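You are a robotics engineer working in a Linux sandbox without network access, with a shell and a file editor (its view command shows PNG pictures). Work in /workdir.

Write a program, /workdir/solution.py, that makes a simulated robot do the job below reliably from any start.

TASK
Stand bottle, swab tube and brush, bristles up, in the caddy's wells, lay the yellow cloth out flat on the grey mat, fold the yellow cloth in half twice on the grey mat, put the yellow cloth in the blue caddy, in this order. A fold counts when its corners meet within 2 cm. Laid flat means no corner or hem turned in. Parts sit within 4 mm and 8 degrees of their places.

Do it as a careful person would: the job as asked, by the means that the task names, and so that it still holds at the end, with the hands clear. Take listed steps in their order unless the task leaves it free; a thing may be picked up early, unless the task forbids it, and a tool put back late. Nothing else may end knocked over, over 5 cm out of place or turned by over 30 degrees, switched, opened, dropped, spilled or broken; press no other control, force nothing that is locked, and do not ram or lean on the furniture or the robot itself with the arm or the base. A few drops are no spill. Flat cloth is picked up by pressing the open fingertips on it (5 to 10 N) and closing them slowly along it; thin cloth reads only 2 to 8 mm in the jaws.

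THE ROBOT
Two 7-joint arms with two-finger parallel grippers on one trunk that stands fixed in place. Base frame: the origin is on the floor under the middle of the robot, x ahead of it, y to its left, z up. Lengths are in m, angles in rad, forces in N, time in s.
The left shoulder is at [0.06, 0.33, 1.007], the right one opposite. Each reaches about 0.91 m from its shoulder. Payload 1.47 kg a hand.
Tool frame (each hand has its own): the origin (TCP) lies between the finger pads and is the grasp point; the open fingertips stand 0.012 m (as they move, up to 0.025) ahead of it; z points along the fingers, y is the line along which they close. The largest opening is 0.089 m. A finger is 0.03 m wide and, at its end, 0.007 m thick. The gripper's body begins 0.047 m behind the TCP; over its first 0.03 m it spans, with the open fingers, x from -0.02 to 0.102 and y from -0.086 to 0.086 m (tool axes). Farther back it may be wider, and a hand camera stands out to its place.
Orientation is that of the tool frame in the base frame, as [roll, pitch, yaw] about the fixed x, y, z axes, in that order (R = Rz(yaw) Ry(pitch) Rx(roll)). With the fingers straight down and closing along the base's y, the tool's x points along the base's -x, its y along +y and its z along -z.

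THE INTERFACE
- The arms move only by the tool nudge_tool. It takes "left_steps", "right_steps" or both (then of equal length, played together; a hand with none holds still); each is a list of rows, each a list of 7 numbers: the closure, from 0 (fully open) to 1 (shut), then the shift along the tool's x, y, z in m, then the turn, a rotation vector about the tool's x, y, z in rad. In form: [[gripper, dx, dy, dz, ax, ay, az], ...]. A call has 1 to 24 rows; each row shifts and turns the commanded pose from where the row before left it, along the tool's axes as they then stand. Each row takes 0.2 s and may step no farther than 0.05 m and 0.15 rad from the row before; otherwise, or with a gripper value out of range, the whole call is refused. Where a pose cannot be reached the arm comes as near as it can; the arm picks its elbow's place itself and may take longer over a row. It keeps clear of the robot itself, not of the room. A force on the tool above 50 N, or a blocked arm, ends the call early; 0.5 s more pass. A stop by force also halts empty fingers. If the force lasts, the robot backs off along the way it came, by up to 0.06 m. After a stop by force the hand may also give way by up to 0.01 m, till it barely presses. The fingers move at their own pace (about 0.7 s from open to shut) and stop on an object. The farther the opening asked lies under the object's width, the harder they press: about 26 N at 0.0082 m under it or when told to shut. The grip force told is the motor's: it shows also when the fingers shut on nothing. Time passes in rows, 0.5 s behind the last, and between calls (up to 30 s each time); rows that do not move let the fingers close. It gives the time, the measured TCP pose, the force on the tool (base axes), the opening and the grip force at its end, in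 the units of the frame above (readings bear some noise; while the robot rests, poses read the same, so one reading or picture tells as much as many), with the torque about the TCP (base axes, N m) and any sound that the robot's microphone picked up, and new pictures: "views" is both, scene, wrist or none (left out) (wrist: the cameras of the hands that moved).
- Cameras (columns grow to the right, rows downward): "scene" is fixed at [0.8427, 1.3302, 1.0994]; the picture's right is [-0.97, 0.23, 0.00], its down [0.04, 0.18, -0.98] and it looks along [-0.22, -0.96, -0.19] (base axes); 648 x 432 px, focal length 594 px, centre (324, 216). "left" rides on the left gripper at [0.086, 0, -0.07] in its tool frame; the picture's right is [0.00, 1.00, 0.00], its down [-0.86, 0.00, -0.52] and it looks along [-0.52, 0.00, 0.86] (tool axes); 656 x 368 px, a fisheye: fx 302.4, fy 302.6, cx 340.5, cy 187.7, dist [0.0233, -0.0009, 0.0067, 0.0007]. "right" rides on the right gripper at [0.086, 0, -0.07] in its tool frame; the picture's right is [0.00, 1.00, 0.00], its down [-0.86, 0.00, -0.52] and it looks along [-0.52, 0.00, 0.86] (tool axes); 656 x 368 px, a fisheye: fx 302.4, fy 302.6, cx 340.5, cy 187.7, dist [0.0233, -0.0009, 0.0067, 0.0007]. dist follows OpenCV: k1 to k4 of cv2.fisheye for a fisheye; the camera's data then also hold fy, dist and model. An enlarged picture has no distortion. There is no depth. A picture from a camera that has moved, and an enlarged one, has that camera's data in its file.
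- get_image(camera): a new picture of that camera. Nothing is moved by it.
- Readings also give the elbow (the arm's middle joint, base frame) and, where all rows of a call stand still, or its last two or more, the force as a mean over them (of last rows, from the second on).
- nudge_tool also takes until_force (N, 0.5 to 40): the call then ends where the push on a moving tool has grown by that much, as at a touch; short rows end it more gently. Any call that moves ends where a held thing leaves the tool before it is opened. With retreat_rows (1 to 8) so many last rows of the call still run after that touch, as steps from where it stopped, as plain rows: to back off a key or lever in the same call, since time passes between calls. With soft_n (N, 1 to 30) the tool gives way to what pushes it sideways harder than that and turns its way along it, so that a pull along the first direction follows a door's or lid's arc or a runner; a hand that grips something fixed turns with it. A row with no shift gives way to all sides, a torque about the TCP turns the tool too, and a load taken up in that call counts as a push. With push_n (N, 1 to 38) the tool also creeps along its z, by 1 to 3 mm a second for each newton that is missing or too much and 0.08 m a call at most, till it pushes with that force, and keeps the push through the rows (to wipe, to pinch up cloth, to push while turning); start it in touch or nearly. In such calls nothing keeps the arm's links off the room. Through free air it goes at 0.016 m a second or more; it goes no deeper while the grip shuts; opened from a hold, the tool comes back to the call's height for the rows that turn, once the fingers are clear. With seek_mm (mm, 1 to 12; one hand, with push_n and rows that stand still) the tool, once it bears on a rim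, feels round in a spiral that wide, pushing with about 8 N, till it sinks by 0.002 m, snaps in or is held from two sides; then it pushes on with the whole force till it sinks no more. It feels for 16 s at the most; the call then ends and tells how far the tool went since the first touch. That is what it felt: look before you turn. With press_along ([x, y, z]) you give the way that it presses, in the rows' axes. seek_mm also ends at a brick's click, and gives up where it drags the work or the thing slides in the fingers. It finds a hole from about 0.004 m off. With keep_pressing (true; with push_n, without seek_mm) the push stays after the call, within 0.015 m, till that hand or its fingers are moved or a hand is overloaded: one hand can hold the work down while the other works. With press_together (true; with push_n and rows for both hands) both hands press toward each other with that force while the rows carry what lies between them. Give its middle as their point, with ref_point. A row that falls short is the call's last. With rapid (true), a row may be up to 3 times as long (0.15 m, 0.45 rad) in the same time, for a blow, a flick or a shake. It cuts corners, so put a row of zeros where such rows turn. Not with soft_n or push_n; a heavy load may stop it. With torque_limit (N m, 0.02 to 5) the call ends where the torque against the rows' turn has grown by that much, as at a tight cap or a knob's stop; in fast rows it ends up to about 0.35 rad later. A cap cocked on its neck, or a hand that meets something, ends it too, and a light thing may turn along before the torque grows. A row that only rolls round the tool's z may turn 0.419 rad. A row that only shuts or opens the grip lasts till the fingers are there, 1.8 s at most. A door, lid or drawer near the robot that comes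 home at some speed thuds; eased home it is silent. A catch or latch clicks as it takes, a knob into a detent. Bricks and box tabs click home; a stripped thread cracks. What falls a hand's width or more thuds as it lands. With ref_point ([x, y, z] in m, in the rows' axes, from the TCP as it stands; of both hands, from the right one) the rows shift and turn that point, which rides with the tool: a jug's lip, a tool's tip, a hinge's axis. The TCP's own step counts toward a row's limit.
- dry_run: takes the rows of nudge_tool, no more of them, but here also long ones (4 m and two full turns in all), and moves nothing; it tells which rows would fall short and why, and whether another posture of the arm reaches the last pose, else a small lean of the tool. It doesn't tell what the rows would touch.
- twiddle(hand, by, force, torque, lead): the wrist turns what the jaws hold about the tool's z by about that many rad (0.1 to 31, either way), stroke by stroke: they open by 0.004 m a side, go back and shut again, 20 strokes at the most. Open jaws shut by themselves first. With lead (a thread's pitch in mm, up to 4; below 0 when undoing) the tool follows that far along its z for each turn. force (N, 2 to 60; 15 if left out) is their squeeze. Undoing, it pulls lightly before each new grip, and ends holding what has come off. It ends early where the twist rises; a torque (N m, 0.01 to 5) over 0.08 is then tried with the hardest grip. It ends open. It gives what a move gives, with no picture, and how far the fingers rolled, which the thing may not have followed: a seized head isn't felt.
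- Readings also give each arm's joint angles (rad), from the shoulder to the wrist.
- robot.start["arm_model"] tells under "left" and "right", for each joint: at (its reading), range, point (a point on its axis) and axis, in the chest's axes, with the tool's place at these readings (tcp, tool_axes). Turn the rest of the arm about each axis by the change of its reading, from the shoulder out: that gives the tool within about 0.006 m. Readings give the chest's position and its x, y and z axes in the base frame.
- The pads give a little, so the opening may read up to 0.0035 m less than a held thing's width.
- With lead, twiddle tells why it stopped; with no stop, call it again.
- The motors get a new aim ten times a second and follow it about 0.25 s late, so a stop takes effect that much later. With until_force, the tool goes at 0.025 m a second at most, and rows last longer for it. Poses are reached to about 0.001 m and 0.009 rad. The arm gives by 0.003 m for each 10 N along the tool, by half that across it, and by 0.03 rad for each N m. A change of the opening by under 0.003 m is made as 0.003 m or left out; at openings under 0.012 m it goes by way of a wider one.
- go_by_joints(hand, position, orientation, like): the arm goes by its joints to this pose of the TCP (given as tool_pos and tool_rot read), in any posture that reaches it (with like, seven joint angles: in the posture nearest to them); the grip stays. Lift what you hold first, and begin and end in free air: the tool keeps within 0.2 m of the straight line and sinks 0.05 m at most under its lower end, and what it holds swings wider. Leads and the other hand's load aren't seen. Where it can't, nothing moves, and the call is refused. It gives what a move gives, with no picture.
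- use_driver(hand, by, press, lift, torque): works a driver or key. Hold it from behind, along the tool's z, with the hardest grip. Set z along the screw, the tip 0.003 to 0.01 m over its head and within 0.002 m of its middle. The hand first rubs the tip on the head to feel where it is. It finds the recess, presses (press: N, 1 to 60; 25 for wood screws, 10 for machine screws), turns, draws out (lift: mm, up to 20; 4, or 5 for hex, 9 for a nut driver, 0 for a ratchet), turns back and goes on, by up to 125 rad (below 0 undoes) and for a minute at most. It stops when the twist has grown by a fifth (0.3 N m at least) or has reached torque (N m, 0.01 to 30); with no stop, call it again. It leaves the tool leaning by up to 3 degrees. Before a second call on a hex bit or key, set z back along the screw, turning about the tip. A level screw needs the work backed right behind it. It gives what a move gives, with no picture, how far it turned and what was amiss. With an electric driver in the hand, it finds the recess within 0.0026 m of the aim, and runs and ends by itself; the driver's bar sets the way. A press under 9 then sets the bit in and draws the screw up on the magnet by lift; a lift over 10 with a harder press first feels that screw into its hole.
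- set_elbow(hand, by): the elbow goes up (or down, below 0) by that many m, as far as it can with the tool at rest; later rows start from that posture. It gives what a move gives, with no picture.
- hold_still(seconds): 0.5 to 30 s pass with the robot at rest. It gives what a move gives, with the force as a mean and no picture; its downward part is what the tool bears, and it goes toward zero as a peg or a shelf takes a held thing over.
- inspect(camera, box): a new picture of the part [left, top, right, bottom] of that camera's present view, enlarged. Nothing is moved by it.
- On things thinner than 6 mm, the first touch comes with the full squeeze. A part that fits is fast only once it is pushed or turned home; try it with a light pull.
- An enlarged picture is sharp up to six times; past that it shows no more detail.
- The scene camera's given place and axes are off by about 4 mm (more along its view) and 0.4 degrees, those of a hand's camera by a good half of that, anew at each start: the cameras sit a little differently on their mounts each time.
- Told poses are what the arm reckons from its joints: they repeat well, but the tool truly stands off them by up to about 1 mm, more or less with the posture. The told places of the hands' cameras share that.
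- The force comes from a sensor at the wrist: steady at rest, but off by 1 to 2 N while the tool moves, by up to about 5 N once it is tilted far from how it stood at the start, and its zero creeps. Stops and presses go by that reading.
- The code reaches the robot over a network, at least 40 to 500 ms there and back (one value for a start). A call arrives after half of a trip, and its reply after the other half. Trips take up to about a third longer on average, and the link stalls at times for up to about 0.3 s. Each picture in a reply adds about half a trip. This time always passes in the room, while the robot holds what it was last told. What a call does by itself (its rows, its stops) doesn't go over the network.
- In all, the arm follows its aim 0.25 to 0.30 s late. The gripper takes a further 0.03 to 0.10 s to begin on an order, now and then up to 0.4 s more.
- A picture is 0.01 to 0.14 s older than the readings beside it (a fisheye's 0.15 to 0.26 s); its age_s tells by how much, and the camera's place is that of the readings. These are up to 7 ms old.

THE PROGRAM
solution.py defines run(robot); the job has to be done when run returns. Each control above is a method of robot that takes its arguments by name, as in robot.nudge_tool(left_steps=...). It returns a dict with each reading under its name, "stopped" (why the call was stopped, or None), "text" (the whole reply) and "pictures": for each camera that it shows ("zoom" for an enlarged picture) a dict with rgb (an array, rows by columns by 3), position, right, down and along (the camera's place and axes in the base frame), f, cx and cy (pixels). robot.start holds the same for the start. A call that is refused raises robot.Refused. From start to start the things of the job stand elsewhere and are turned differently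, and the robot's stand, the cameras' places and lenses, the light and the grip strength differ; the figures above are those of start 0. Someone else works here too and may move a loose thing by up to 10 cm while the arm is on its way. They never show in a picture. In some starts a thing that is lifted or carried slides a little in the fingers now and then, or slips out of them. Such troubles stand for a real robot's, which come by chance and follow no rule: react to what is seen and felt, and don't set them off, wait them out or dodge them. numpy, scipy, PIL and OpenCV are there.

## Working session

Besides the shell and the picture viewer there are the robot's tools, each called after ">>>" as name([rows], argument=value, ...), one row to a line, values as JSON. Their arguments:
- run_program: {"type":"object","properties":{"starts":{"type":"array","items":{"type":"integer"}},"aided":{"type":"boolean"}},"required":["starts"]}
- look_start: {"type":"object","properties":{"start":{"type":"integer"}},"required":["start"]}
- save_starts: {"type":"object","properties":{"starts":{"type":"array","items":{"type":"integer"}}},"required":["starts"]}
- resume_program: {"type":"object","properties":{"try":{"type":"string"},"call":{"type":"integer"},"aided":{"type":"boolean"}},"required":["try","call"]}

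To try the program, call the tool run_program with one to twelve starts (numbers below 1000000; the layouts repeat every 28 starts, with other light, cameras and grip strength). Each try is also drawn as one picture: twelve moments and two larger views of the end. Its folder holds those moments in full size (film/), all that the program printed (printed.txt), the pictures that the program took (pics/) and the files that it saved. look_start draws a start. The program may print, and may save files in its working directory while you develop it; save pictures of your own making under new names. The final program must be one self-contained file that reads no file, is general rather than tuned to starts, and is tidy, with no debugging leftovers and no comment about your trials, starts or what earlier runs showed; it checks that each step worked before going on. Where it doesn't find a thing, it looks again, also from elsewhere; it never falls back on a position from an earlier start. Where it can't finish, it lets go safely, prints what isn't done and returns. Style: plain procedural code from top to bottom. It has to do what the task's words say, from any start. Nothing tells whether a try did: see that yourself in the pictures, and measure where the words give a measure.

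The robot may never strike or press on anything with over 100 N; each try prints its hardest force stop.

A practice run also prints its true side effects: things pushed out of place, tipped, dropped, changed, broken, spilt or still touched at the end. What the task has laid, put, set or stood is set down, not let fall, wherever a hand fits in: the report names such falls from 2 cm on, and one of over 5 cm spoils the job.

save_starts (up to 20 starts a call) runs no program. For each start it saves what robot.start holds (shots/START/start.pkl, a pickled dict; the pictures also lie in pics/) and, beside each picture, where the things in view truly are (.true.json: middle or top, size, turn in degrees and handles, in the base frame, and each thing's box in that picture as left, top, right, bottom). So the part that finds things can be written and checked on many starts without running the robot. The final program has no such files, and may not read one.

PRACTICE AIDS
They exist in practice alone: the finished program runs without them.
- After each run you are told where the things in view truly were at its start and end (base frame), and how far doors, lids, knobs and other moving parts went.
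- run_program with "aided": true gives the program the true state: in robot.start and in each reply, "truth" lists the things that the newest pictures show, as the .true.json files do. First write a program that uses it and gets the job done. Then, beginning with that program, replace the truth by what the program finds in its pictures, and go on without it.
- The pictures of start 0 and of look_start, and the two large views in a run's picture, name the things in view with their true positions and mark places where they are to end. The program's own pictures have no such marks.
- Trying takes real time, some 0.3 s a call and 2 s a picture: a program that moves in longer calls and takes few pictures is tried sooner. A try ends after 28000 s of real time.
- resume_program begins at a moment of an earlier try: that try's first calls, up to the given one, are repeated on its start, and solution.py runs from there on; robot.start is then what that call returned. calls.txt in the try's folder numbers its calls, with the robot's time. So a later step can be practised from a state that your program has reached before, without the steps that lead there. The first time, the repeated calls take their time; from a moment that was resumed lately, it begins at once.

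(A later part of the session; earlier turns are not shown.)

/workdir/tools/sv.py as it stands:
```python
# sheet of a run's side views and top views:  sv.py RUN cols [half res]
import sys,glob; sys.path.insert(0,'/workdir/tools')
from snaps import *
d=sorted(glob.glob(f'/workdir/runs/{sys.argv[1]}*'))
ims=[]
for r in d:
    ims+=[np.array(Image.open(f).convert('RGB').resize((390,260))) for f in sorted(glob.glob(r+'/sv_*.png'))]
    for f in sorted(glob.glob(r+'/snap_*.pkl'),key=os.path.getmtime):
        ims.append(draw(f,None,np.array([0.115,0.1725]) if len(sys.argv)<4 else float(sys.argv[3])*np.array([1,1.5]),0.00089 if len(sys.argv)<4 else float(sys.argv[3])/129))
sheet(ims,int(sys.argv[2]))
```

```bash
cd /workdir && cat src/base.py src/cdev.py src/dev.py src/c12.py src/c13.py
```

```text
"""Stand bottle, swab tube and brush in the caddy, then spread, fold and put away the yellow cloth."""
import cv2
import numpy as np
from scipy import ndimage, optimize
from scipy.spatial.transform import Rotation as Rot

HANDS = ("left", "right")
SIGN = {"left": 1, "right": -1}
SHOULDER = {"left": np.array([0.06, 0.33, 1.007]), "right": np.array([0.06, -0.33, 1.007])}
UP = np.array([0.0, 0.0, 1.0])
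OPEN = 0.089
CAMERA = np.array([0.086, 0.0, -0.07])  # a hand camera's place in its tool frame
LOOK_TILT = 0.545  # the tool's lean at which its camera looks straight down

NOW = {}  # the newest readings
GRIP = {}  # the closure last asked of each hand
RIG = {}  # the robot and what has been measured of its cameras
WORLD = {}  # what has been measured of the bench


class Trouble(Exception):
    """A step cannot be finished."""


# ---------------------------------------------------------------- geometry

def vec(*parts):
    return np.hstack(parts).astype(float)


def norm(v):
    return float(np.linalg.norm(v))


def unit(v):
    return np.asarray(v, float) / max(norm(v), 1e-9)


def toward(angle):
    return np.array([np.cos(angle), np.sin(angle)])


def bearing(v):
    return float(np.arctan2(v[1], v[0]))


def wrap(angle):
    return (angle + np.pi) % (2 * np.pi) - np.pi


def cross(a, b):
    return a[..., 0] * b[..., 1] - a[..., 1] * b[..., 0]


def rotv(v):
    return Rot.from_rotvec(v).as_matrix()


def lean(heading, tilt):
    """Tool axes with the camera toward heading, the fingers leaning that way by tilt and closing level."""
    return rotv([0, 0, heading]) @ rotv([0, -tilt, 0]) @ np.diag([1.0, -1.0, -1.0])


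def outward(hand, xy):
    return bearing(np.asarray(xy)[:2] - SHOULDER[hand][:2])


def spare_reach(hand, p, R):
    """How far the arm is from being stretched out at this tool pose."""
    back = p - 0.247 * R[:, 2] - SHOULDER[hand]
    return 0.649 - norm(back - 0.076 * unit(back - (back @ R[:, 2]) * R[:, 2]))


def tip_ahead(opening):
    """How far the fingertips stand ahead of the TCP."""
    return float(np.interp(opening, [0, 0.022, 0.045, 0.067, OPEN], [0.0246, 0.025, 0.0236, 0.0195, 0.0123]))


def tip_drop(R, opening):
    """How far the fingertips' lowest corner lies under the TCP."""
    return -R[2, 2] * tip_ahead(opening) + 0.015 * abs(R[2, 0])


def closure(opening):
    return 1 - opening / OPEN


def gap_to_segment(p, a, b):
    t = np.clip((p - a) @ (b - a) / max((b - a) @ (b - a), 1e-12), 0, 1)
    return np.linalg.norm(p - a - np.multiply.outer(t, b - a), axis=-1)


# ---------------------------------------------------------------- motion

def call(name, **args):
    reply = getattr(RIG["robot"], name)(**args)
    NOW.update(reply)
    return reply


def pose(hand):
    return vec(NOW[hand + "_tool_pos"]), Rot.from_euler("xyz", NOW[hand + "_tool_rot"]).as_matrix()


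def width(hand):
    return NOW[hand + "_gripper_width"]


def play(rows, **options):
    """Play rows for one or both hands; returns why they were stopped, or None."""
    total = len(next(iter(rows.values())))
    size = int(np.ceil(total / np.ceil(total / 24)))
    for k in range(0, total, size):
        part = {h + "_steps": np.array(rows[h][k:k + size], float).tolist() for h in rows}
        if call("nudge_tool", **part, **options)["stopped"]:
            break
    return NOW["stopped"]


def move(paths, step=0.045, turn=0.14, rest=0, **options):
    """Follow paths, hand -> [(position, axes), ...]; two hands pass their n-th poses together."""
    at = {h: pose(h) for h in paths}
    rows = {h: [] for h in paths}
    for k in range(max(len(path) for path in paths.values())):
        goal = {h: path[min(k, len(path) - 1)] for h, path in paths.items()}
        spin = {h: Rot.from_matrix(at[h][1].T @ goal[h][1]).as_rotvec() for h in paths}
        n = int(max(max(norm(goal[h][0] - at[h][0]) / step, norm(spin[h]) / turn) for h in paths)) + 1
        for h in paths:
            p, R = at[h]
            for _ in range(n):
                rows[h].append([GRIP[h], *(R.T @ (goal[h][0] - p) / n), *(spin[h] / n)])
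                R = R @ rotv(spin[h] / n)
            at[h] = goal[h]
    for h in paths:
        rows[h] += [[GRIP[h], 0, 0, 0, 0, 0, 0]] * rest
    return play(rows, **options)


def go(hand, p, R=None, **options):
    return move({hand: [(p, pose(hand)[1] if R is None else R)]}, **options)


def shift(hand, by, **options):
    return go(hand, pose(hand)[0] + by, **options)


def jaws(hands, to, rows=1, **options):
    """Bring the closure of one hand, or of several, to a value in so many rows."""
    steps = {}
    for h in [hands] if isinstance(hands, str) else hands:
        steps[h] = [[g, 0, 0, 0, 0, 0, 0] for g in np.linspace(GRIP[h], to, rows + 1)[1:]]
        GRIP[h] = to
    return play(steps, **options)


def within_reach(hand, p, R):
    """p, drawn toward the shoulder as far as the arm needs."""
    p = vec(p)
    while spare_reach(hand, p, R) < 0.012 and norm((p - SHOULDER[hand])[:2]) > 0.3:
        p[:2] -= 0.004 * toward(outward(hand, p))
    return p


def twist(hand, p, R):
    """How far the camera's side is turned from pointing away from the shoulder."""
    return wrap(bearing(np.cross(UP, R[:, 1])) - outward(hand, p))


def unwind(hand, p, R):
    """Go to a pose by the joints, into the plain posture: elbow up, wrist untwisted."""
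    like = [-SIGN[hand] * outward(hand, p), 0.1, 0.0, 2.0, 0.0, 0.8, SIGN[hand] * twist(hand, p, R)]
    try:
        call("go_by_joints", hand=hand, position=p.tolist(), orientation=Rot.from_matrix(R).as_euler("xyz").tolist(), like=like)
    except RIG["robot"].Refused:
        go(hand, p, R)


def travel(hand, p, R, over=0.17, **options):
    """Go to a pose by a way that keeps the TCP so far over the bench between its ends."""
    p0, R0 = pose(hand)
    z = WORLD["table"] + over
    way = [(within_reach(hand, vec(p0[:2], z), R0), R0)] if p0[2] < z - 0.005 else []
    high = within_reach(hand, vec(p[:2], max(p[2], z)), R)
    last = [(p, R)] if norm(p - high) > 0.001 else []
    if abs(twist(hand, p, R)) < 1.7 and abs(twist(hand, p, R) - twist(hand, p0, R0)) < 2.4:
        if move({hand: way + [(high, R)] + last}, **options) or norm(pose(hand)[0] - p) < 0.01:
            return NOW["stopped"]
        print('travel fell short', hand, pose(hand)[0], p, NOW[hand + "_joint angles"])  # DEV
        p0, R0 = pose(hand)
        way = [(within_reach(hand, vec(p0[:2], z), R0), R0)] if p0[2] < z - 0.005 else []
    if way:
        move({hand: way})
    unwind(hand, high, R)
    return move({hand: [(p, R)]}, **options)


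def view_pose(hand, xy, height, heading=None):
    """The tool pose that puts the hand's camera so high over xy, or as near as the arm reaches."""
    R = lean(outward(hand, xy) if heading is None else heading, LOOK_TILT)
    return within_reach(hand, vec(xy[:2], WORLD["table"] + height) - R @ CAMERA, R), R


def park_pose(hand):
    xy = vec(0.50, 0.50 if hand == "left" else -0.36)
    return vec(xy, WORLD["table"] + 0.26), lean(0, LOOK_TILT)


def park(hand, plain=False):
    """Send a hand to its own side; its arm is untwisted there if asked, or if it needs it."""
    if norm(pose(hand)[0] - park_pose(hand)[0]) > 0.02:
        travel(hand, *park_pose(hand))
    joints = NOW[hand + "_joint angles"]
    print('park', hand, joints)  # DEV
    if plain or max(abs(joints[2]), abs(joints[4]), abs(joints[6])) > 1.6:
        unwind(hand, *park_pose(hand))


def other(hand):
    return "right" if hand == "left" else "left"


def make_room(hand, xy):
    """Send the other hand away if it is near where this one is going."""
    if gap_to_segment(pose(other(hand))[0][:2], pose(hand)[0][:2], xy[:2]) < 0.36:
        park(other(hand))


# ---------------------------------------------------------------- pictures

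def picture(hand):
    """A picture from a hand at rest, with the measured error of its mount taken out."""
    cam = dict(call("get_image", camera=hand)["pictures"][hand], tool=pose(hand), opening=width(hand))
    return corrected(cam, RIG[hand])


def corrected(cam, error):
    """error: the camera's shift and turn in the tool frame and the share by which its focal length is off."""
    R = cam["tool"][1]
    turn = rotv(R @ error[3:6])
    out = dict(cam, position=cam["position"] + R @ error[:3], f=cam["f"] * (1 + error[6]), fy=cam["fy"] * (1 + error[6]))
    out.update({k: turn @ cam[k] for k in ("right", "down", "along")})
    return out


def look(hand, xy, height, heading=None):
    make_room(hand, xy)
    GRIP[hand] = 0.0
    travel(hand, *view_pose(hand, xy, height, heading), over=min(0.17, height - 0.104), rest=2)
    return picture(hand)


def project(cam, points):
    d = np.asarray(points, float) - cam["position"]
    x, y, z = d @ cam["right"], d @ cam["down"], d @ cam["along"]
    r = np.hypot(x, y)
    a = np.arctan2(r, z)
    s = a * np.polyval([*cam["dist"][::-1], 1], a * a) / np.maximum(r, 1e-9)
    return np.stack([cam["cx"] + cam["f"] * x * s, cam["cy"] + cam["fy"] * y * s], -1)


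def clear_view(cam):
    """The pixels that the hand's own fingers do not hide."""
    mask = np.ones(cam["rgb"].shape[:2], np.uint8)
    p, R = cam["tool"]
    half, tip = cam["opening"] / 2, tip_ahead(cam["opening"])
    for side in (-1, 1):
        for x, y0, y1, z0, z1 in ((0.017, -0.002, 0.01, tip - 0.03, tip + 0.002), (0.018, -0.002, 0.016, tip - 0.06, tip - 0.022),
                                  (0.022, -0.002, 0.04, tip - 0.09, tip - 0.045)):
            box = np.array([[a, side * (half + b), c] for a in (-x, x) for b in (y0, y1) for c in (z0, z1)])
            cv2.fillConvexPoly(mask, cv2.convexHull(project(cam, p + box @ R.T).astype(np.int32)), 0)
    v, u = np.indices(mask.shape)
    mask[np.hypot(u - cam["cx"], v - cam["cy"]) > 1.08 * cam["f"]] = 0
    return mask


def balanced(cam):
    """The picture scaled so that the white bench reads about 1 in each colour."""
    rgb = cv2.GaussianBlur(cam["rgb"], (0, 0), 0.6).astype(np.float32)
    flat = rgb[::3, ::3].reshape(-1, 3)
    pale = flat[flat.min(1) > 0.68 * flat.max(1)]
    return rgb / pale[pale.sum(1) >= np.percentile(pale.sum(1), 85)].mean(0)


def top_view(cam, z, centre, half, res):
    """The picture as a map of the level plane at z: rows go along x, columns along y."""
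    half = np.broadcast_to(half, 2)
    origin = np.asarray(centre)[:2] - half
    X, Y = np.meshgrid(*(origin[i] + res * np.arange(int(2 * half[i] / res) + 1) for i in range(2)), indexing="ij")
    uv = project(cam, np.dstack([X, Y, np.full_like(X, z)])).astype(np.float32)
    rgb = cv2.remap(balanced(cam), uv, None, cv2.INTER_LINEAR)
    seen = cv2.remap(clear_view(cam), uv, None, cv2.INTER_NEAREST) > 0
    return {"rgb": rgb, "seen": seen, "origin": origin, "res": res, "z": z, "eye": cam["position"]}


def places(view, mask):
    return view["origin"] + view["res"] * np.argwhere(mask)


def sample(view, layer, xy):
    index = np.moveaxis((np.asarray(xy) - view["origin"]) / view["res"], -1, 0)
    return ndimage.map_coordinates(np.asarray(layer, np.float32), index, order=1)


def coloured(view, colour):
    hue, sat, val = cv2.split(cv2.cvtColor(view["rgb"], cv2.COLOR_RGB2HSV))
    mid, span, least = {"red": (0, 16, 0.4), "brown": (32, 16, 0.3), "yellow": (45, 17, 0.3), "cloth": (48, 8, 0.62),
                        "green": (135, 35, 0.25), "blue": (220, 22, 0.35)}[colour]
    return view["seen"] & (np.abs((hue - mid + 180) % 360 - 180) < span) & (sat > least) & (val > 0.1)


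def patches(view, mask, least):
    """The connected parts of a mask that cover at least so many square metres, largest first."""
    labels, count = ndimage.label(mask)
    areas = np.bincount(labels.ravel(), minlength=count + 1)[1:] * view["res"] ** 2
    return [labels == k + 1 for k in np.argsort(-areas) if areas[k] >= least]


def opened(view, mask, size):
    n = 2 * int(size / view["res"] / 2) + 1
    return cv2.morphologyEx(mask.astype(np.uint8), cv2.MORPH_OPEN, cv2.getStructuringElement(cv2.MORPH_ELLIPSE, (n, n))) > 0


def box_of(points):
    """Middle, direction of the long side, length and breadth of the least rectangle round points."""
    c = cv2.boxPoints(cv2.minAreaRect((points * 1000).astype(np.float32))).astype(float) / 1000
    a, b = sorted((c[1] - c[0], c[2] - c[1]), key=norm, reverse=True)
    return c.mean(0), unit(a), norm(a), norm(b)
LAST={'n':0}
_picture=picture
def picture(hand):
    LAST['cam']=_picture(hand); return LAST['cam']

def cl(tag):
    t=truth('cloth')
    if t:
        c=np.array(t['own_corners'])
        d={f'{i}{j}':int(round(1000*norm(c[i]-c[j]))) for i in range(4) for j in range(i+1,4)}
        print('  @'+tag,'open',t.get('lies_open'),'top',t.get('top_z'),str(np.round(c*1000-[0,0,740]).astype(int).tolist()).replace(' ',''),{k:v for k,v in d.items() if v<70} or '')
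    return t

def snap(tag):
    LAST['n']+=1; tag=f"{LAST['n']:02d}{tag}"
    t = cl(tag)
    _pk.dump((LAST['cam'], t, {h: pose(h) for h in HANDS}), open(f'snap_{tag}.pkl', 'wb'))

def side_view(tag, p, half=0.09):
    cam=RIG.setdefault('scene', None) or call('get_image',camera='scene')['pictures']['scene']; RIG['scene']=cam
    d=vec(p)-cam['position']; z=d@cam['along']; u=cam['cx']+cam['f']*(d@cam['right'])/z; v=cam['cy']+cam['f']*(d@cam['down'])/z; h=half*cam['f']/z
    im=call('inspect',camera='scene',box=[int(u-h),int(v-h*0.66),int(u+h),int(v+h*0.66)])['pictures']['zoom']['rgb']
    RIG['n']=RIG.get('n',0)+1
    im=cv2.resize(np.ascontiguousarray(im[...,::-1]),(480,320)); cv2.putText(im,tag,(3,14),0,0.5,(255,0,255),1)
    cv2.imwrite(f"sv_{RIG['n']:02d}.png",im); cl(tag)

def cloth_only(mat_y):
    WORLD.update(edge=0.495,mat=vec(0.71,mat_y,0),done=[],things={},heap=np.array([[0.75,0.41,0,0]]),
                 wells=np.array([[0.783,-0.178,0.78],[0.783,-0.2475,0.78],[0.783,-0.308,0.78]])+[0,mat_y-0.08,0])

def hand_view(tag,hand):
    im=picture(hand)['rgb']; RIG['n']=RIG.get('n',0)+1
    im=cv2.resize(np.ascontiguousarray(im[100:340,160:520,::-1]),(480,320)); cv2.putText(im,tag+' '+hand,(3,14),0,0.5,(255,0,255),1)
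    cv2.imwrite(f"sv_{RIG['n']:02d}.png",im)

VAR={}
def start_number():
    T={0:(785,421),1:(766,458),2:(773,434),3:(779,399),4:(768,396),5:(767,403),6:(791,406),7:(773,410),8:(743,467),9:(757,437),10:(758,416),11:(774,381),12:(773,393),13:(772,382),14:(798,386),15:(788,373),16:(804,421),17:(791,380),18:(791,410),19:(752,379),20:(749,373),21:(754,369),22:(779,403),23:(769,402),24:(753,368),25:(749,443),26:(723,397),27:(762,438)}
    c=np.array(truth('cloth')['centre'][:2])*1000
    return min(T,key=lambda k:norm(c-T[k]))

def which(robot):
    T={3: [112.6, 111.6, 109.2, 97.4, 98.5, 93.4], 23: [133.1, 129.9, 122.4, 125.3, 123.1, 115.4], 93: [106.8, 97.7, 90.2, 112.8, 104.7, 96.1], 8: [137.9, 127.4, 119.5, 108.9, 101.5, 93.7], 42: [106.7, 102.0, 96.3, 86.4, 76.9, 69.7], 5: [109.2, 101.3, 94.6, 117.9, 110.3, 98.5], 17: [130.9, 122.0, 115.6, 93.6, 86.7, 83.6], 98: [140.4, 135.0, 126.5, 96.0, 86.9, 79.1], 26: [123.3, 120.0, 115.6, 117.3, 108.8, 98.0], 27: [112.5, 107.4, 100.7, 123.7, 116.6, 111.1], 21: [157.7, 150.6, 141.0, 120.6, 115.3, 105.9], 9: [130.8, 122.8, 110.7, 127.0, 122.1, 113.6], 2: [148.7, 136.2, 124.7, 101.3, 87.4, 78.1], 70: [117.4, 112.4, 103.6, 84.5, 78.7, 72.8], 11: [146.6, 134.9, 125.6, 114.8, 103.1, 93.5], 25: [149.7, 138.4, 124.3, 134.8, 127.5, 120.2], 13: [137.9, 136.0, 130.0, 106.8, 102.8, 97.0], 6: [125.9, 120.8, 113.7, 90.2, 84.4, 75.6], 14: [149.0, 141.0, 127.2, 142.3, 133.4, 120.5], 19: [151.5, 135.1, 126.3, 112.7, 101.4, 93.9], 65: [162.6, 154.2, 138.5, 100.6, 95.8, 88.0], 29: [148.7, 146.2, 134.9, 166.1, 158.9, 146.5], 60: [151.7, 146.4, 129.0, 101.3, 96.7, 91.2], 30: [134.0, 128.4, 119.9, 107.5, 101.4, 94.9], 24: [119.5, 112.2, 104.0, 114.1, 106.3, 96.1], 7: [145.0, 131.2, 112.4, 129.2, 121.5, 107.5], 0: [152.9, 147.9, 135.5, 155.9, 144.3, 131.0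], 31: [153.7, 144.8, 128.1, 129.1, 117.1, 101.7], 22: [144.0, 135.5, 125.9, 142.1, 129.2, 116.8], 20: [139.0, 126.2, 109.6, 118.3, 107.8, 94.6], 10: [113.7, 113.9, 113.0, 114.9, 112.0, 105.7], 18: [139.9, 132.1, 119.2, 112.7, 109.7, 103.4], 15: [135.5, 132.6, 125.7, 95.9, 90.7, 83.1], 32: [126.7, 118.7, 115.2, 106.5, 101.4, 100.7], 47: [134.6, 128.5, 120.5, 79.2, 74.7, 70.3], 88: [112.7, 108.6, 101.3, 120.1, 108.4, 93.8], 37: [113.7, 107.2, 96.1, 128.9, 119.2, 103.8], 12: [117.1, 107.6, 92.9, 113.3, 102.1, 89.3], 16: [124.1, 123.4, 116.8, 115.8, 110.9, 95.8], 50: [124.4, 117.5, 108.7, 122.7, 117.1, 108.7], 78: [112.1, 106.9, 94.6, 98.3, 85.0, 70.8], 4: [132.4, 123.8, 114.4, 89.1, 83.9, 77.1], 1: [131.3, 121.2, 108.7, 120.0, 108.2, 97.2], 28: [125.2, 123.6, 119.1, 123.7, 122.1, 112.4]}
    v=np.hstack([robot.start['pictures'][c]['rgb'].mean((0,1)) for c in ('scene','left')])
    return min(T,key=lambda k:norm(T[k]-v))
import pickle as _pk, time as _tm, os as _os
np.set_printoptions(precision=4, suppress=True, linewidth=200)

_print=print
def print(*a):
    with open('log.txt','a') as f: _print(*a,file=f)


def show(tag, hand=None):
    s = f"[{NOW['time']:.1f}] {tag} stop={(NOW.get('stopped') or '')[:70]}"
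    for h in ([hand] if hand else HANDS):
        s += f" | {h[0]} p={pose(h)[0]} w={width(h):.4f} gf={NOW[h+'_gripper_force']} F={NOW[h+'_ft_force']}"
    print(s)


def truth(name):
    for t in NOW.get("truth", []) or []:
        if name in t["name"]:
            return t


def cl(tag):
    t=truth('cloth')
    if t: print('   ',tag,'own',str(t.get('own_corners')).replace(' ',''),'open',t.get('lies_open'),'top',t.get('top_z'), {k:v for k,v in t.items() if k not in ('name','centre','corners','own_corners','lies_open','top_z','box')} or '')
    return t


def dev_begin(robot, **world):
    RIG.update(robot=robot, left=np.zeros(7), right=np.zeros(7))
    NOW.update(robot.start)
    WORLD.update(table=0.74, table_doubt=0.001)
    WORLD.update(world)
    for h in HANDS:
        GRIP[h] = 1.0 if NOW[h + "_gripper_force"] > 4 else float(np.clip(1 - NOW[h + "_gripper_width"] / OPEN, 0, 1))
def state():
    view = find_cloth(); snap('o'); square = fit_square(view)
    return view, square, [tip_near(view["tips"], corner, 0.07) for corner in corners_of(square)]

def stow_corner(view):
    middle, ahead, left, size = folded_box(view)
    inward = unit(ahead - left)
    corner = middle - size[0] / 2 * ahead + size[1] / 2 * left
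    park('left')
    hand, opening = 'right', 0.078
    grip = touch_pose(hand, corner + 0.02 * inward, bearing(inward), opening)
    hover(hand, *grip); snap('h')
    GRIP[hand] = closure(opening)
    touch_down(hand, *grip)
    jaws(hand, GRIP[hand], rows=2, push_n=6); show('pressed', hand)
    jaws(hand, 1.0, rows=14, push_n=6); show('nipped', hand)
    hand_view('nipped', hand); cl('nipped')
    start = fingertips(hand)[:2]
    goal, ahead = tray(); left = ahead[::-1] * [-1, 1]
    inward = unit(ahead - left); L = 0.19
    end = goal - (0.105 - 0.025) * inward
    def at(xy, h, tilt=0.0): return {hand: hold_pose(hand, xy, h, bearing(inward), tilt)}
    draw([at(start + 0.02 * inward, 0.06), at(start + 0.08 * inward, 0.15), at(start + 0.12 * inward, 0.245)], 0.02, rest=2)
    side_view('up', vec(start, 0.85), 0.2)
    far = end + 0.15 * inward
    draw([at(far, 0.245), at(far, 0.19)], 0.02, rest=2); side_view('in', vec(far, 0.85), 0.2)
    draw([at(end + 0.10 * inward, 0.13), at(end + 0.04 * inward, 0.06), at(end, 0.018)], 0.02, rest=2); hand_view('down', hand); cl('down')
    jaws(hand, closure(0.04), rows=4); lift([hand])
    WORLD['cloth'] = goal

def run(robot):
    dev_begin(robot); t0=_tm.time()
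    c=np.array(truth('cloth')['own_corners']) if truth('cloth') else None
    my=0.13 if c[:,1].mean()>0.11 else 0.08
    cloth_only(my); WORLD.update(heap=np.zeros((0,4)), cloth=c[:,:2].mean(0)-[0.07,0])
    VAR.update(h=0.018,d=0.068,t2=0.0021,t4=0.004,gap=0.016,F=7,depth=0.033,depth4=0.04,short=0.008,roll=0.8,high=0.03)
    try:
        view,square,corners=state()
        if not lies_folded(view,1) or not fold_across(view): raise Trouble('fold 2')
        view,square,corners=state()
        if not lies_folded(view,2): raise Trouble('no packet')
        stow(view)
        put_down(); hand_view('stowed','right')
        view,square,corners=state(); lies_folded(view,2)
    except Trouble as e:
        _print('TROUBLE',e)
    print('real',_tm.time()-t0)
def state():
    if NOW['time']>VAR['limit']: raise Trouble('dev limit')
    view = find_cloth(); snap('o'); square = fit_square(view)
    return view, square, [tip_near(view["tips"], corner, 0.07) for corner in corners_of(square)]

def run(robot):
    dev_begin(robot); t0=_tm.time(); cloth_only(truth('mat')['top'][1])
    S=[4,32,60,9,37,65,14,42,5,26,27,11]; k=S.index(which(robot))
    VAR.update(h=0.018,limit=260,F=7,gap=0.012,t2=(0.0024,0.0014)[k%2],depth=0.033,d=(0.074,0.06)[k//2%2],t4=0.0046,depth4=(0.022,0.03,0.04)[k%3],
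               turns=(0,1.4,-1.4,0.7) if k>7 else (0,-1.4,1.4)); print(which(robot),VAR)
    WORLD.update(cloth=WORLD["heap"][:, :2].mean(0), heap=np.zeros((0,4)))
    for hand in HANDS:
        unwind(hand, *view_pose(hand, *next(survey_poses(hand))))
    try:
        strokes=0
        while True:
            view,square,corners=state()
            if lies_flat(view,corners) or strokes and view['area']>0.95*SIDE**2: break
            if view['area']>0.85*SIDE**2 and strokes<2 and smooth(square,corners): strokes+=1
            else:
                spread_by_two(view) or spread_by_one(view) or shake_out(view); strokes=0
            put_down()
        if not fold_lengthwise(square): raise Trouble('fold 1')
        view,square,corners=state(); VAR['limit']+=40
        if not lies_folded(view,1) or not fold_across(view): raise Trouble('fold 2')
        view,square,corners=state(); VAR['limit']+=100
        if not lies_folded(view,2): raise Trouble('no packet')
        stow(view); put_down()
        view,square,corners=state(); lies_folded(view,2)
    except Trouble as e:
        _print('TROUBLE',e)
    print('real',_tm.time()-t0)
```

```bash
cd /workdir && ls runs | tail -8; cat tools/last.sh; cat tools/f2.sh; cat tools/snaps.py; cat tools/lg.sh; bash tools/last.sh
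```

```text
048_start4
048_start42
048_start5
048_start60
048_start65
048_start9
049_start19
050_start19
#!/bin/bash
d=$(ls -d runs/* | tail -1); echo $d; grep -vE "park|caddy|@open|@down|@folded|down stop|@01o" $d/log.txt | sed 's/stop= | //; s/open [0-9.]* //' | tr -d "'" | cut -c1-150; python3 tools/sv.py $(basename $d) 4
#!/bin/bash
r=$1; shift
for s in "$@"; do f=runs/${r}_start$s/log.txt; head -1 $f | sed "s/'//g; s/h: 0.018, limit: [0-9]*, F: 7, gap: 0.012, //"; awk '/ridge/{p=1} p' $f | grep -E "@..o|@folded|@nipped|@in tray|pinched|folded\?|\] lifted" | sed 's/open [0-9.]* //; s/stop=.*w=/w=/; s/ F=.*//' | tr -d "'" | cut -c1-150; done
import sys,pickle; sys.path.insert(0,'/workdir/tools')
from off import *
use(globals(),'base','bench')
def draw(f,centre=None,half=0.22,res=0.0014):
    cam,t,hands=pickle.load(open(f,'rb'))[:3]
    v=top_view(cam,0.745,centre if centre is not None else t['centre'],half,res)
    im=u8(v)
    for k,c in enumerate(t['own_corners']):
        cv2.circle(im,px(v,c),2,(255,0,0),-1); cv2.putText(im,f"{k}"+(f":{(c[2]-0.741)*1000:.0f}" if c[2]>0.7465 else ''),px(v,c),0,0.4,(0,0,255),1)
    cv2.putText(im,f.split('/')[-2][4:]+' '+f.split('snap_')[-1][:-4]+f" {t['lies_open']}",(2,12),0,0.4,(255,0,255),1)
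    return im
if __name__=='__main__':
    cols=int(sys.argv[1]); half=float(sys.argv[2]); res=float(sys.argv[3])
    sheet([draw(f,None,half,res) for f in sys.argv[4:]],cols)
#!/bin/bash
# lg.sh RUN pattern starts...
r=$1; pat=$2; shift; shift
for s in "$@"; do echo "=== $s"; grep -E "$pat" runs/${r}_start$s/log.txt | sed 's/np.float64//g; s/array//g; s/  */ /g' | cut -c1-170; done
runs/050_start19
   folded? 1 [0.0024 0.006 ] 0.981
   hover left [ 0.6684 -0.0673] [0.     0.0025] 0.09
[250.9] pressed l p=[ 0.6717 -0.0527  0.7671] w=0.0380 gf=1.0 F=[-1.7, 0.4, 6.8]
    moment [-0.03, 0.09, -0.06] tipz 0.7431
[253.2] nipped l p=[ 0.672  -0.0374  0.7677] w=0.0048 gf=7.0 F=[-0.2, -2.9, 6.0]
    moment [0.02, -0.05, 0.01] tipz 0.7431
   pinched left 0.033 0.0044
  @02o top 0.785 [[731,228,9],[730,237,14],[718,220,9],[730,228,7]] {01: 10, 02: 15, 03: 2, 12: 21, 13: 11, 23: 15}
   folded? 2 [0.0086 0.0043] 0.911
   hover right [0.6629 0.0882] [0.    0.003] 0.13
[283.6] pressed r p=[0.6699 0.1074 0.7692] w=0.0456 gf=0.8 F=[-2.0, -1.3, 5.9]
    moment [-0.15, 0.16, -0.03] tipz 0.746
[286.4] nipped r p=[0.6709 0.1274 0.77  ] w=0.0080 gf=26.7 F=[0.0, -2.8, 5.3]
    moment [0.07, 0.05, 0.03] tipz 0.7458
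   pinched right 0.04 0.0064
  @nipped top 0.779 [[729,250,7],[730,258,12],[724,241,10],[728,249,5]] {01: 9, 02: 11, 03: 2, 12: 18, 13: 12, 23: 10}
  @in tray top 0.786 [[717,-159,11],[725,-162,15],[734,-189,10],[715,-160,9]] {01: 9, 02: 34, 03: 3, 12: 29, 13: 12, 23: 35}
  @03o top 0.767 [[717,-159,11],[725,-161,14],[734,-189,10],[715,-160,9]] {01: 9, 02: 34, 03: 3, 12: 30, 13: 11, 23: 35}
   folded? 2 [0.0189 0.0081] 0.903
real 192.84285068511963
```

```bash
cd /workdir && cat src/bench.py && sed -n 330,469p src/items.py
```

```text
# ---------------------------------------------------------------- the caddy and the mat

BLOCK = 0.04  # height of the caddy's block of wells
WELL_AT = np.array([0.0695, 0.0, -0.06])  # bottle, tube and brush well along that block
WELL_RADIUS = np.array([0.021, 0.0142, 0.008])
TRAY_BACK = 0.136  # from the row of wells to the middle of the tray
CADDY = (0.272, 0.216)
MAT = 0.356
BENCH = (np.array([0.74, 0.1]), np.array([0.3, 0.66]))  # middle and half size of the region searched


def rim_contrast(view, shade, middles, radius):
    """How much darker the picture gets across circles about middles; poor if any side lacks the step."""
    ring = toward(np.linspace(0, 2 * np.pi, 48, endpoint=False)).T
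    gap = max(0.0008, 1.2 * view["res"])
    outer, inner = (middles[..., None, :] + (radius + d) * ring for d in (gap, -gap))
    step = np.clip(sample(view, shade, outer) - sample(view, shade, inner), -0.3, 0.45)
    return (step * (sample(view, view["seen"], outer) > 0.5)).mean(-1)


def blue_shade(view):
    return cv2.GaussianBlur(np.log(view["rgb"][..., 2] + 0.03), (0, 0), 0.0003 / view["res"])


def spot_wells(cam):
    """Search a wide view for the row of wells; returns their rough places with the rim's height, or None."""
    best = (0.1, None)
    for z in WORLD["table"] + BLOCK + np.array([0, -0.02, 0.02]):
        wide = top_view(cam, z, *BENCH, 0.003)
        for patch in patches(wide, coloured(wide, "blue"), 0.015)[:2]:
            middle = places(wide, patch).mean(0)
            view = top_view(cam, z, middle, 0.2, 0.001)
            shade = blue_shade(view)
            inside = ndimage.binary_erosion(ndimage.binary_fill_holes(coloured(view, "blue")), iterations=8)
            fit = np.full((3, *inside.shape), -0.3, np.float32)
            for k in range(3):
                fit[k][inside] = rim_contrast(view, shade, places(view, inside), WELL_RADIUS[k])
            near = ndimage.maximum_filter(fit, (1, 5, 5))
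            peaks = (fit[1] == near[1]) & (fit[1] > 0.06)
            ways = toward(np.linspace(0, 2 * np.pi, 240, endpoint=False)).T
            for xy in places(view, peaks):
                score = np.min([sample(view, near[k], xy + WELL_AT[k] * ways) for k in range(3)], 0)
                if score.max() > best[0]:
                    way = unit(ways[score > 0.98 * score.max()].mean(0))
                    best = (score.max(), np.array([vec(xy + at * way, z) for at in WELL_AT]))
    return best[1]


def fit_well(cam, guess, radius, within=0.008):
    """The middle of the well's rim near guess, or None."""
    view = top_view(cam, guess[2], guess, radius + within + 0.006, 0.00025)
    shade = blue_shade(view)
    offsets = np.arange(-within, within, 0.0006)
    grid = guess[:2] + np.dstack(np.meshgrid(offsets, offsets)).reshape(-1, 2)
    start = vec(grid[np.argmax(rim_contrast(view, shade, grid, radius))], radius) * 1000
    found = optimize.minimize(lambda v: -rim_contrast(view, shade, v[:2] / 1000, v[2] / 1000), start, method="Nelder-Mead",
                              options={"initial_simplex": start + np.vstack([np.zeros(3), 0.5 * np.eye(3)]), "xatol": 0.02})
    ring = found.x[:2] / 1000 + (radius + 0.002) * toward(np.linspace(0, 6.2, 32)).T
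    if -found.fun < 0.15 or abs(found.x[2] / 1000 - radius) > 0.0025 or sample(view, coloured(view, "blue"), ring).mean() < 0.8:
        return None
    return vec(found.x[:2] / 1000, guess[2])


def survey_poses(hand):
    """Wide views of the bench, the hand's own half first."""
    side = 1 if hand == "left" else -1
    for x, y, turn in ((0.61, 0.3, 0), (0.54, 0.16, 0), (0.70, 0.42, 0), (0.62, 0.05, -0.5), (0.56, 0.48, 0.3)):
        yield vec(x, 0.12 + side * y), 0.37, side * turn


def find_caddy(hand="right"):
    for xy, height, heading in survey_poses(hand):
        wells = spot_wells(look(hand, xy, height, heading))
        if wells is not None:
            return wells
    raise Trouble("the caddy was not found")


def calibrate_on_wells(hand="right"):
    """Look at the wells from several sides; solve for their places and for the error of the camera's mount."""
    for _ in range(3):
        wells = find_caddy(hand)
        sights = []
        for k, height, turn in ((1, 0.27, 0.0), (0, 0.2, -0.95), (1, 0.19, 0.0), (2, 0.2, 0.95)):
            cam = look(hand, wells[k], height, outward(hand, wells[k]) + turn)
            found = [fit_well(cam, wells[j], WELL_RADIUS[j], 0.012) for j in range(3)]
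            sights += [(cam, j, project(cam, found[j])) for j in range(3) if found[j] is not None]
        if len(sights) < 9:
            continue
        spread = vec([0.003] * 3, [0.005] * 3, 0.01)

        def misfit(v):
            points = np.column_stack([v[7:13].reshape(3, 2), np.full(3, v[13])])
            pixels = [project(corrected(cam, v[:7] * spread), points[j]) - uv for cam, j, uv in sights]
            return vec(*pixels, 0.5 * v[:7], (v[13] - WORLD["table"] - BLOCK) / WORLD["table_doubt"])

        found = optimize.least_squares(misfit, vec(np.zeros(7), wells[:, :2].ravel(), wells[0, 2]), loss="soft_l1", x_scale="jac")
        if np.percentile(np.abs(found.fun), 85) < 2:
            RIG[hand] = found.x[:7] * spread
            WORLD["wells"] = np.column_stack([found.x[7:13].reshape(3, 2), np.full(3, found.x[13])])
            print("calib", RIG[hand], WORLD["wells"], np.abs(found.fun).max(), len(sights))  # DEV
            return
    raise Trouble("the caddy's wells could not be measured")


def tray():
    """The middle of the caddy's tray and the direction from there to the wells."""
    wells = WORLD["wells"][:, :2]
    row = unit(wells[0] - wells[2])
    ahead = vec(row[1], -row[0])
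    return wells[1] + 0.0075 * row - TRAY_BACK * ahead, ahead


def find_wells_again(hand="right"):
    """Place the wells anew by the caddy's outline, which shows also when they are filled."""
    middle, ahead = tray()
    for xy, height, heading in [(middle + 0.02 * ahead, 0.37, 0.0), *survey_poses(hand)]:
        view = top_view(look(hand, xy, height, heading), WORLD["table"] + 0.03, *BENCH, 0.0015)
        for patch in patches(view, opened(view, coloured(view, "blue"), 0.003), 0.02):
            middle, way, length, breadth = box_of(places(view, patch))
            print('caddy box', middle, way, length, breadth)  # DEV
            if abs(length - CADDY[0]) < 0.02 and abs(breadth - CADDY[1]) < 0.02:
                ahead = way * np.sign(way @ ahead)
                WORLD["wells"][:, :2] = middle + (TRAY_BACK - 0.028) * ahead + np.outer(WELL_AT - 0.0075, [-ahead[1], ahead[0]])
                return
    raise Trouble("the caddy was not found")


def fit_mat(cam):
    """Middle and turn of the grey mat, from the darker square on the white bench; None if it is not in view."""
    view = top_view(cam, WORLD["table"] + 0.002, *BENCH, 0.002)
    _, sat, val = cv2.split(cv2.cvtColor(view["rgb"], cv2.COLOR_RGB2HSV))
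    shade = cv2.GaussianBlur(np.log(val + 0.03), (0, 0), 0.7)
    plain = view["seen"] & (sat < 0.25)
    along = np.linspace(-0.46, 0.46, 24) * MAT

    def edges(v, gap):
        middle, turn = v[..., None, :2], v[..., None, 2]
        steps = []
        for k in range(4):
            n = np.stack([np.cos(turn + k * np.pi / 2), np.sin(turn + k * np.pi / 2)], -1)
            line = middle + along[:, None] * (n[..., ::-1] * [-1, 1])
            outer, inner = line + (MAT / 2 + gap) * n, line + (MAT / 2 - gap) * n
            usable = (sample(view, plain, outer) > 0.9) & (sample(view, plain, inner) > 0.9)
            steps.append((np.clip(sample(view, shade, outer) - sample(view, shade, inner), -0.2, 0.35) * usable).mean(-1))
        return np.array(steps)

    axes = [np.arange(m - h + 0.15, m + h - 0.15, 0.012) for m, h in zip(*BENCH)] + [np.arange(-0.75, 0.8, 0.075)]
    grid = np.stack(np.meshgrid(*axes), -1).reshape(-1, 3)
    v = grid[np.argmax(edges(grid, 0.012).sum(0))]
    for gap, size in ((0.008, 0.003), (0.004, 0.001)):
        grid = v + size * np.stack(np.meshgrid(*[np.arange(-4, 5)] * 3), -1).reshape(-1, 3) * [1, 1, 4]
        score = edges(grid, gap).sum(0)
        v = grid[score > 0.99 * score.max()].mean(0)
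    return v if np.sort(edges(v, 0.005))[1] > 0.1 else None


def find_mat(hand="right"):
    """Find the mat, and the bench's near edge beside it."""
    for xy, height, heading in [(vec(0.68, 0.04), 0.38, 0.0), *survey_poses(hand)]:
        cam = look(hand, xy, height, heading)
        mat = fit_mat(cam)
        if mat is not None:
            view = top_view(cam, WORLD["table"], mat, 0.35, 0.003)
            white = patches(view, view["seen"] & (view["rgb"].min(2) > 0.72), 0.002)
            WORLD.update(mat=mat, edge=min([mat[0] - MAT / 2] + [np.percentile(places(view, m)[:, 0], 0.5) for m in white[:2]]))
            return
    raise Trouble("the grey mat was not found")


def on_mat(x, y):
    """The base-frame place of a point given from the mat's middle, along the mat's sides."""
    mat = WORLD["mat"]
    return mat[:2] + x * toward(mat[2]) + y * toward(mat[2] + np.pi / 2)


def feel_height(hand, xy):
    """Touch the bare mat at xy with a fingertip; returns the height of its top."""
    GRIP[hand] = closure(0.022)
    R = lean(outward(hand, xy), 0)
    travel(hand, vec(xy, WORLD["table"] + 0.06), R)
    if not shift(hand, -0.07 * UP, step=0.005, until_force=4):
        raise Trouble("the mat was not felt where it was seen")
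    z = pose(hand)[0][2] - tip_ahead(width(hand))
    shift(hand, 0.05 * UP)
    return z
    """A free spot on the mat that both hands reach with ease."""
    posts = obstacles(name)
    spots = [on_mat(x, y) for x in ((0, -0.05, -0.1) if stands else (-0.08, -0.11)) for y in (-0.07, -0.1, -0.02)]
    return max(spots, key=lambda xy: min(0.09, (np.linalg.norm(posts[:, :2] - xy, axis=1) - posts[:, 2]).min())
               + min(0, spare_reach(hand, vec(xy, WORLD["table"] + 0.15), lean(outward(hand, xy), tilt)) - 0.01))


def pass_on(hand, name, item, way):
    """Move a thing to the mat, standing or lying so that the right hand can take it for its well."""
    spec, xy = ITEMS[name], hand_over_place(hand, name, item["stands"], way[1])
    held = take(hand, name, item, *way)
    if held is None:
        return
    if item["stands"]:
        R = lean(outward(hand, xy), way[1])
        there = standing(vec(xy, floor_at(xy)))
    else:
        aim = outward("right", xy) - 1.0
        if abs(wrap(way[0] - bearing(item["axis"]))) > 1:
            aim = outward(hand, xy) + np.pi / 2
        R = lean(way[0] + aim - bearing(item["axis"]), way[1])
        there = dict(lying(name, xy - (spec["hold"] - 0.01) * toward(aim), toward(aim)), laid=True)
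    if carry(hand, name, held, there["foot"] + CLEAR * UP, R):
        set_down(hand, name)
        WORLD["things"][name] = there


def refresh_wells(cam, k):
    """Measure the wells anew from a view of well k; False if that one is not where it was."""
    found = fit_well(cam, WORLD["wells"][k], WELL_RADIUS[k])
    print('well', k, WORLD["wells"][k], found, NOW['right_joint angles'])  # DEV
    if found is not None and norm(found - WORLD["wells"][k]) > 0.002:
        WORLD["wells"] += found - WORLD["wells"][k]
    return found is not None


def lower_into_well(hand, over, R):
    """Feel the held thing into its well, trying beside the aim if it has shifted in the fingers; returns how deep it went."""
    ahead, clear = vec(unit(R[:2, 0] + R[:2, 2]), 0), CLEAR
    for offset in (0, -0.003, 0.003, -0.006, 0.006):
        go(hand, over + offset * ahead + clear * UP, R, step=0.02, rest=1)
        go(hand, over + offset * ahead - (WELL_DEPTH + 0.005) * UP, R, step=0.004, until_force=3.5)
        depth = over[2] - pose(hand)[0][2]
        show(f'in depth {depth:.4f}', hand)  # DEV
        if depth > 0.008 or not holds(hand):
            break
        clear = 0.006 - depth
        shift(hand, 0.006 * UP)
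    return depth


def stand_in_well(name, item, way):
    hand, k = "right", ITEMS[name]["well"]
    held = take(hand, name, item, *way)
    if held is None:
        return
    well, heading = WORLD["wells"][k], outward(hand, WORLD["wells"][k])
    if item["stands"]:
        R, back = lean(heading, way[1]), -0.045 * toward(heading)
    else:
        # Turning it up with the fingers still pointing sideways keeps the wrist above the hand.
        heading -= 0.5
        R, back = lean(heading, way[1] + np.pi / 2), -0.13 * toward(heading) + 0.075 * toward(heading - np.pi / 2)
        if not carry(hand, name, held, vec(middle_of(name, item), item["foot"][2] + CLEAR), lean(way[0], way[1] + np.pi / 2)):
            return
    if not carry(hand, name, held, well + vec(back, CLEAR), R):
        return
    if not (item["stands"] or NOW[hand + "_joint angles"][5] > 0.3) or not refresh_wells(picture(hand), k):
        put_back(hand, name, item, held, way)
        park(hand, plain=True)
        find_wells_again()
        return
    well = WORLD["wells"][k]
    if not carry(hand, name, held, well + CLEAR * UP, R):
        return
    depth = lower_into_well(hand, well - R @ held[0] - (0 if item["stands"] else 0.0018) * R[:, 2], R)
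    if depth > 0.008 or not holds(hand):
        let_go(hand, name)
        WORLD["things"][name] = standing(well - WELL_DEPTH * UP)
    else:
        shift(hand, CLEAR * UP)
        put_back(hand, name, item, (held[0] + min(depth, 0) * held[1], held[1]), way)


def put_back(hand, name, item, held, way):
    """Return a held thing to where it was taken, for a fresh grip."""
    turned = (vec(middle_of(name, item), item["foot"][2] + CLEAR), lean(way[0], way[1] + np.pi / 2))
    if (item["stands"] or carry(hand, name, held, *turned)) and carry(hand, name, held, item["foot"] + CLEAR * UP, lean(*way)):
        set_down(hand, name)
        WORLD["things"][name] = item


def in_well(name):
    """Look whether a thing stands in its well, top up and all the way down."""
    spec = ITEMS[name]
    foot = WORLD["wells"][spec["well"]] - WELL_DEPTH * UP
    cam = look("right", foot, 0.29)
    at, size = see_mark(cam, name, foot, 0.04, 0.0004, foot[2])
    print('in well?', name, at, size, foot)  # DEV
    return at is not None and norm(at - foot[:2]) < 0.009 and 0.75 < size < (1.5 if name == "brush" else 1.15)


def near_its_well(name, within):
    item = WORLD["things"].get(name)
    return item is not None and item["stands"] and norm((item["foot"] - WORLD["wells"][ITEMS[name]["well"]])[:2]) < within


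def put_away(name):
    for _ in range(12):
        item = find_item(name)
        print(name, middle_of(name, item), item["stands"], (truth(name.split()[-1]) or {}).get('centre'))  # DEV
        if near_its_well(name, 0.11):
            find_wells_again()
        hand = worker_for(middle_of(name, item))
        way = choose_grip(hand, name, item, True) if hand == "right" else None
        level = not item["stands"] or len({floor_at(item["foot"] + [0, y, 0]) for y in (-0.02, 0.02)}) == 1
        if way is not None and level and not near_its_well(name, 0.008):
            stand_in_well(name, item, way)
        elif not near_its_well(name, 0.008):
            ways = [(h, choose_grip(h, name, item, False)) for h in (hand, other(hand))]
            hand, way = next(((h, w) for h, w in ways if w is not None), (None, None))
            if way is None:
                raise Trouble(f"the {name} is out of reach")
            pass_on(hand, name, item, way)
        if near_its_well(name, 0.008) and in_well(name):
            WORLD["done"].append(name)
            return
    raise Trouble(f"the {name} did not go into its well")


def get_ready():
    """Bring the arms into their plain posture and measure the bench, the mat and the caddy."""
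    for hand in HANDS:
        unwind(hand, *view_pose(hand, *next(survey_poses(hand))))
    find_mat()
    WORLD["table"] = feel_height("right", on_mat(-0.11, -0.11)) - 0.002
    WORLD["table_doubt"] = 0.0005
    print('table', WORLD["table"], WORLD["mat"], WORLD["edge"])  # DEV
    calibrate_on_wells()
    note_obstacles(look("left", *next(survey_poses("left"))))
```

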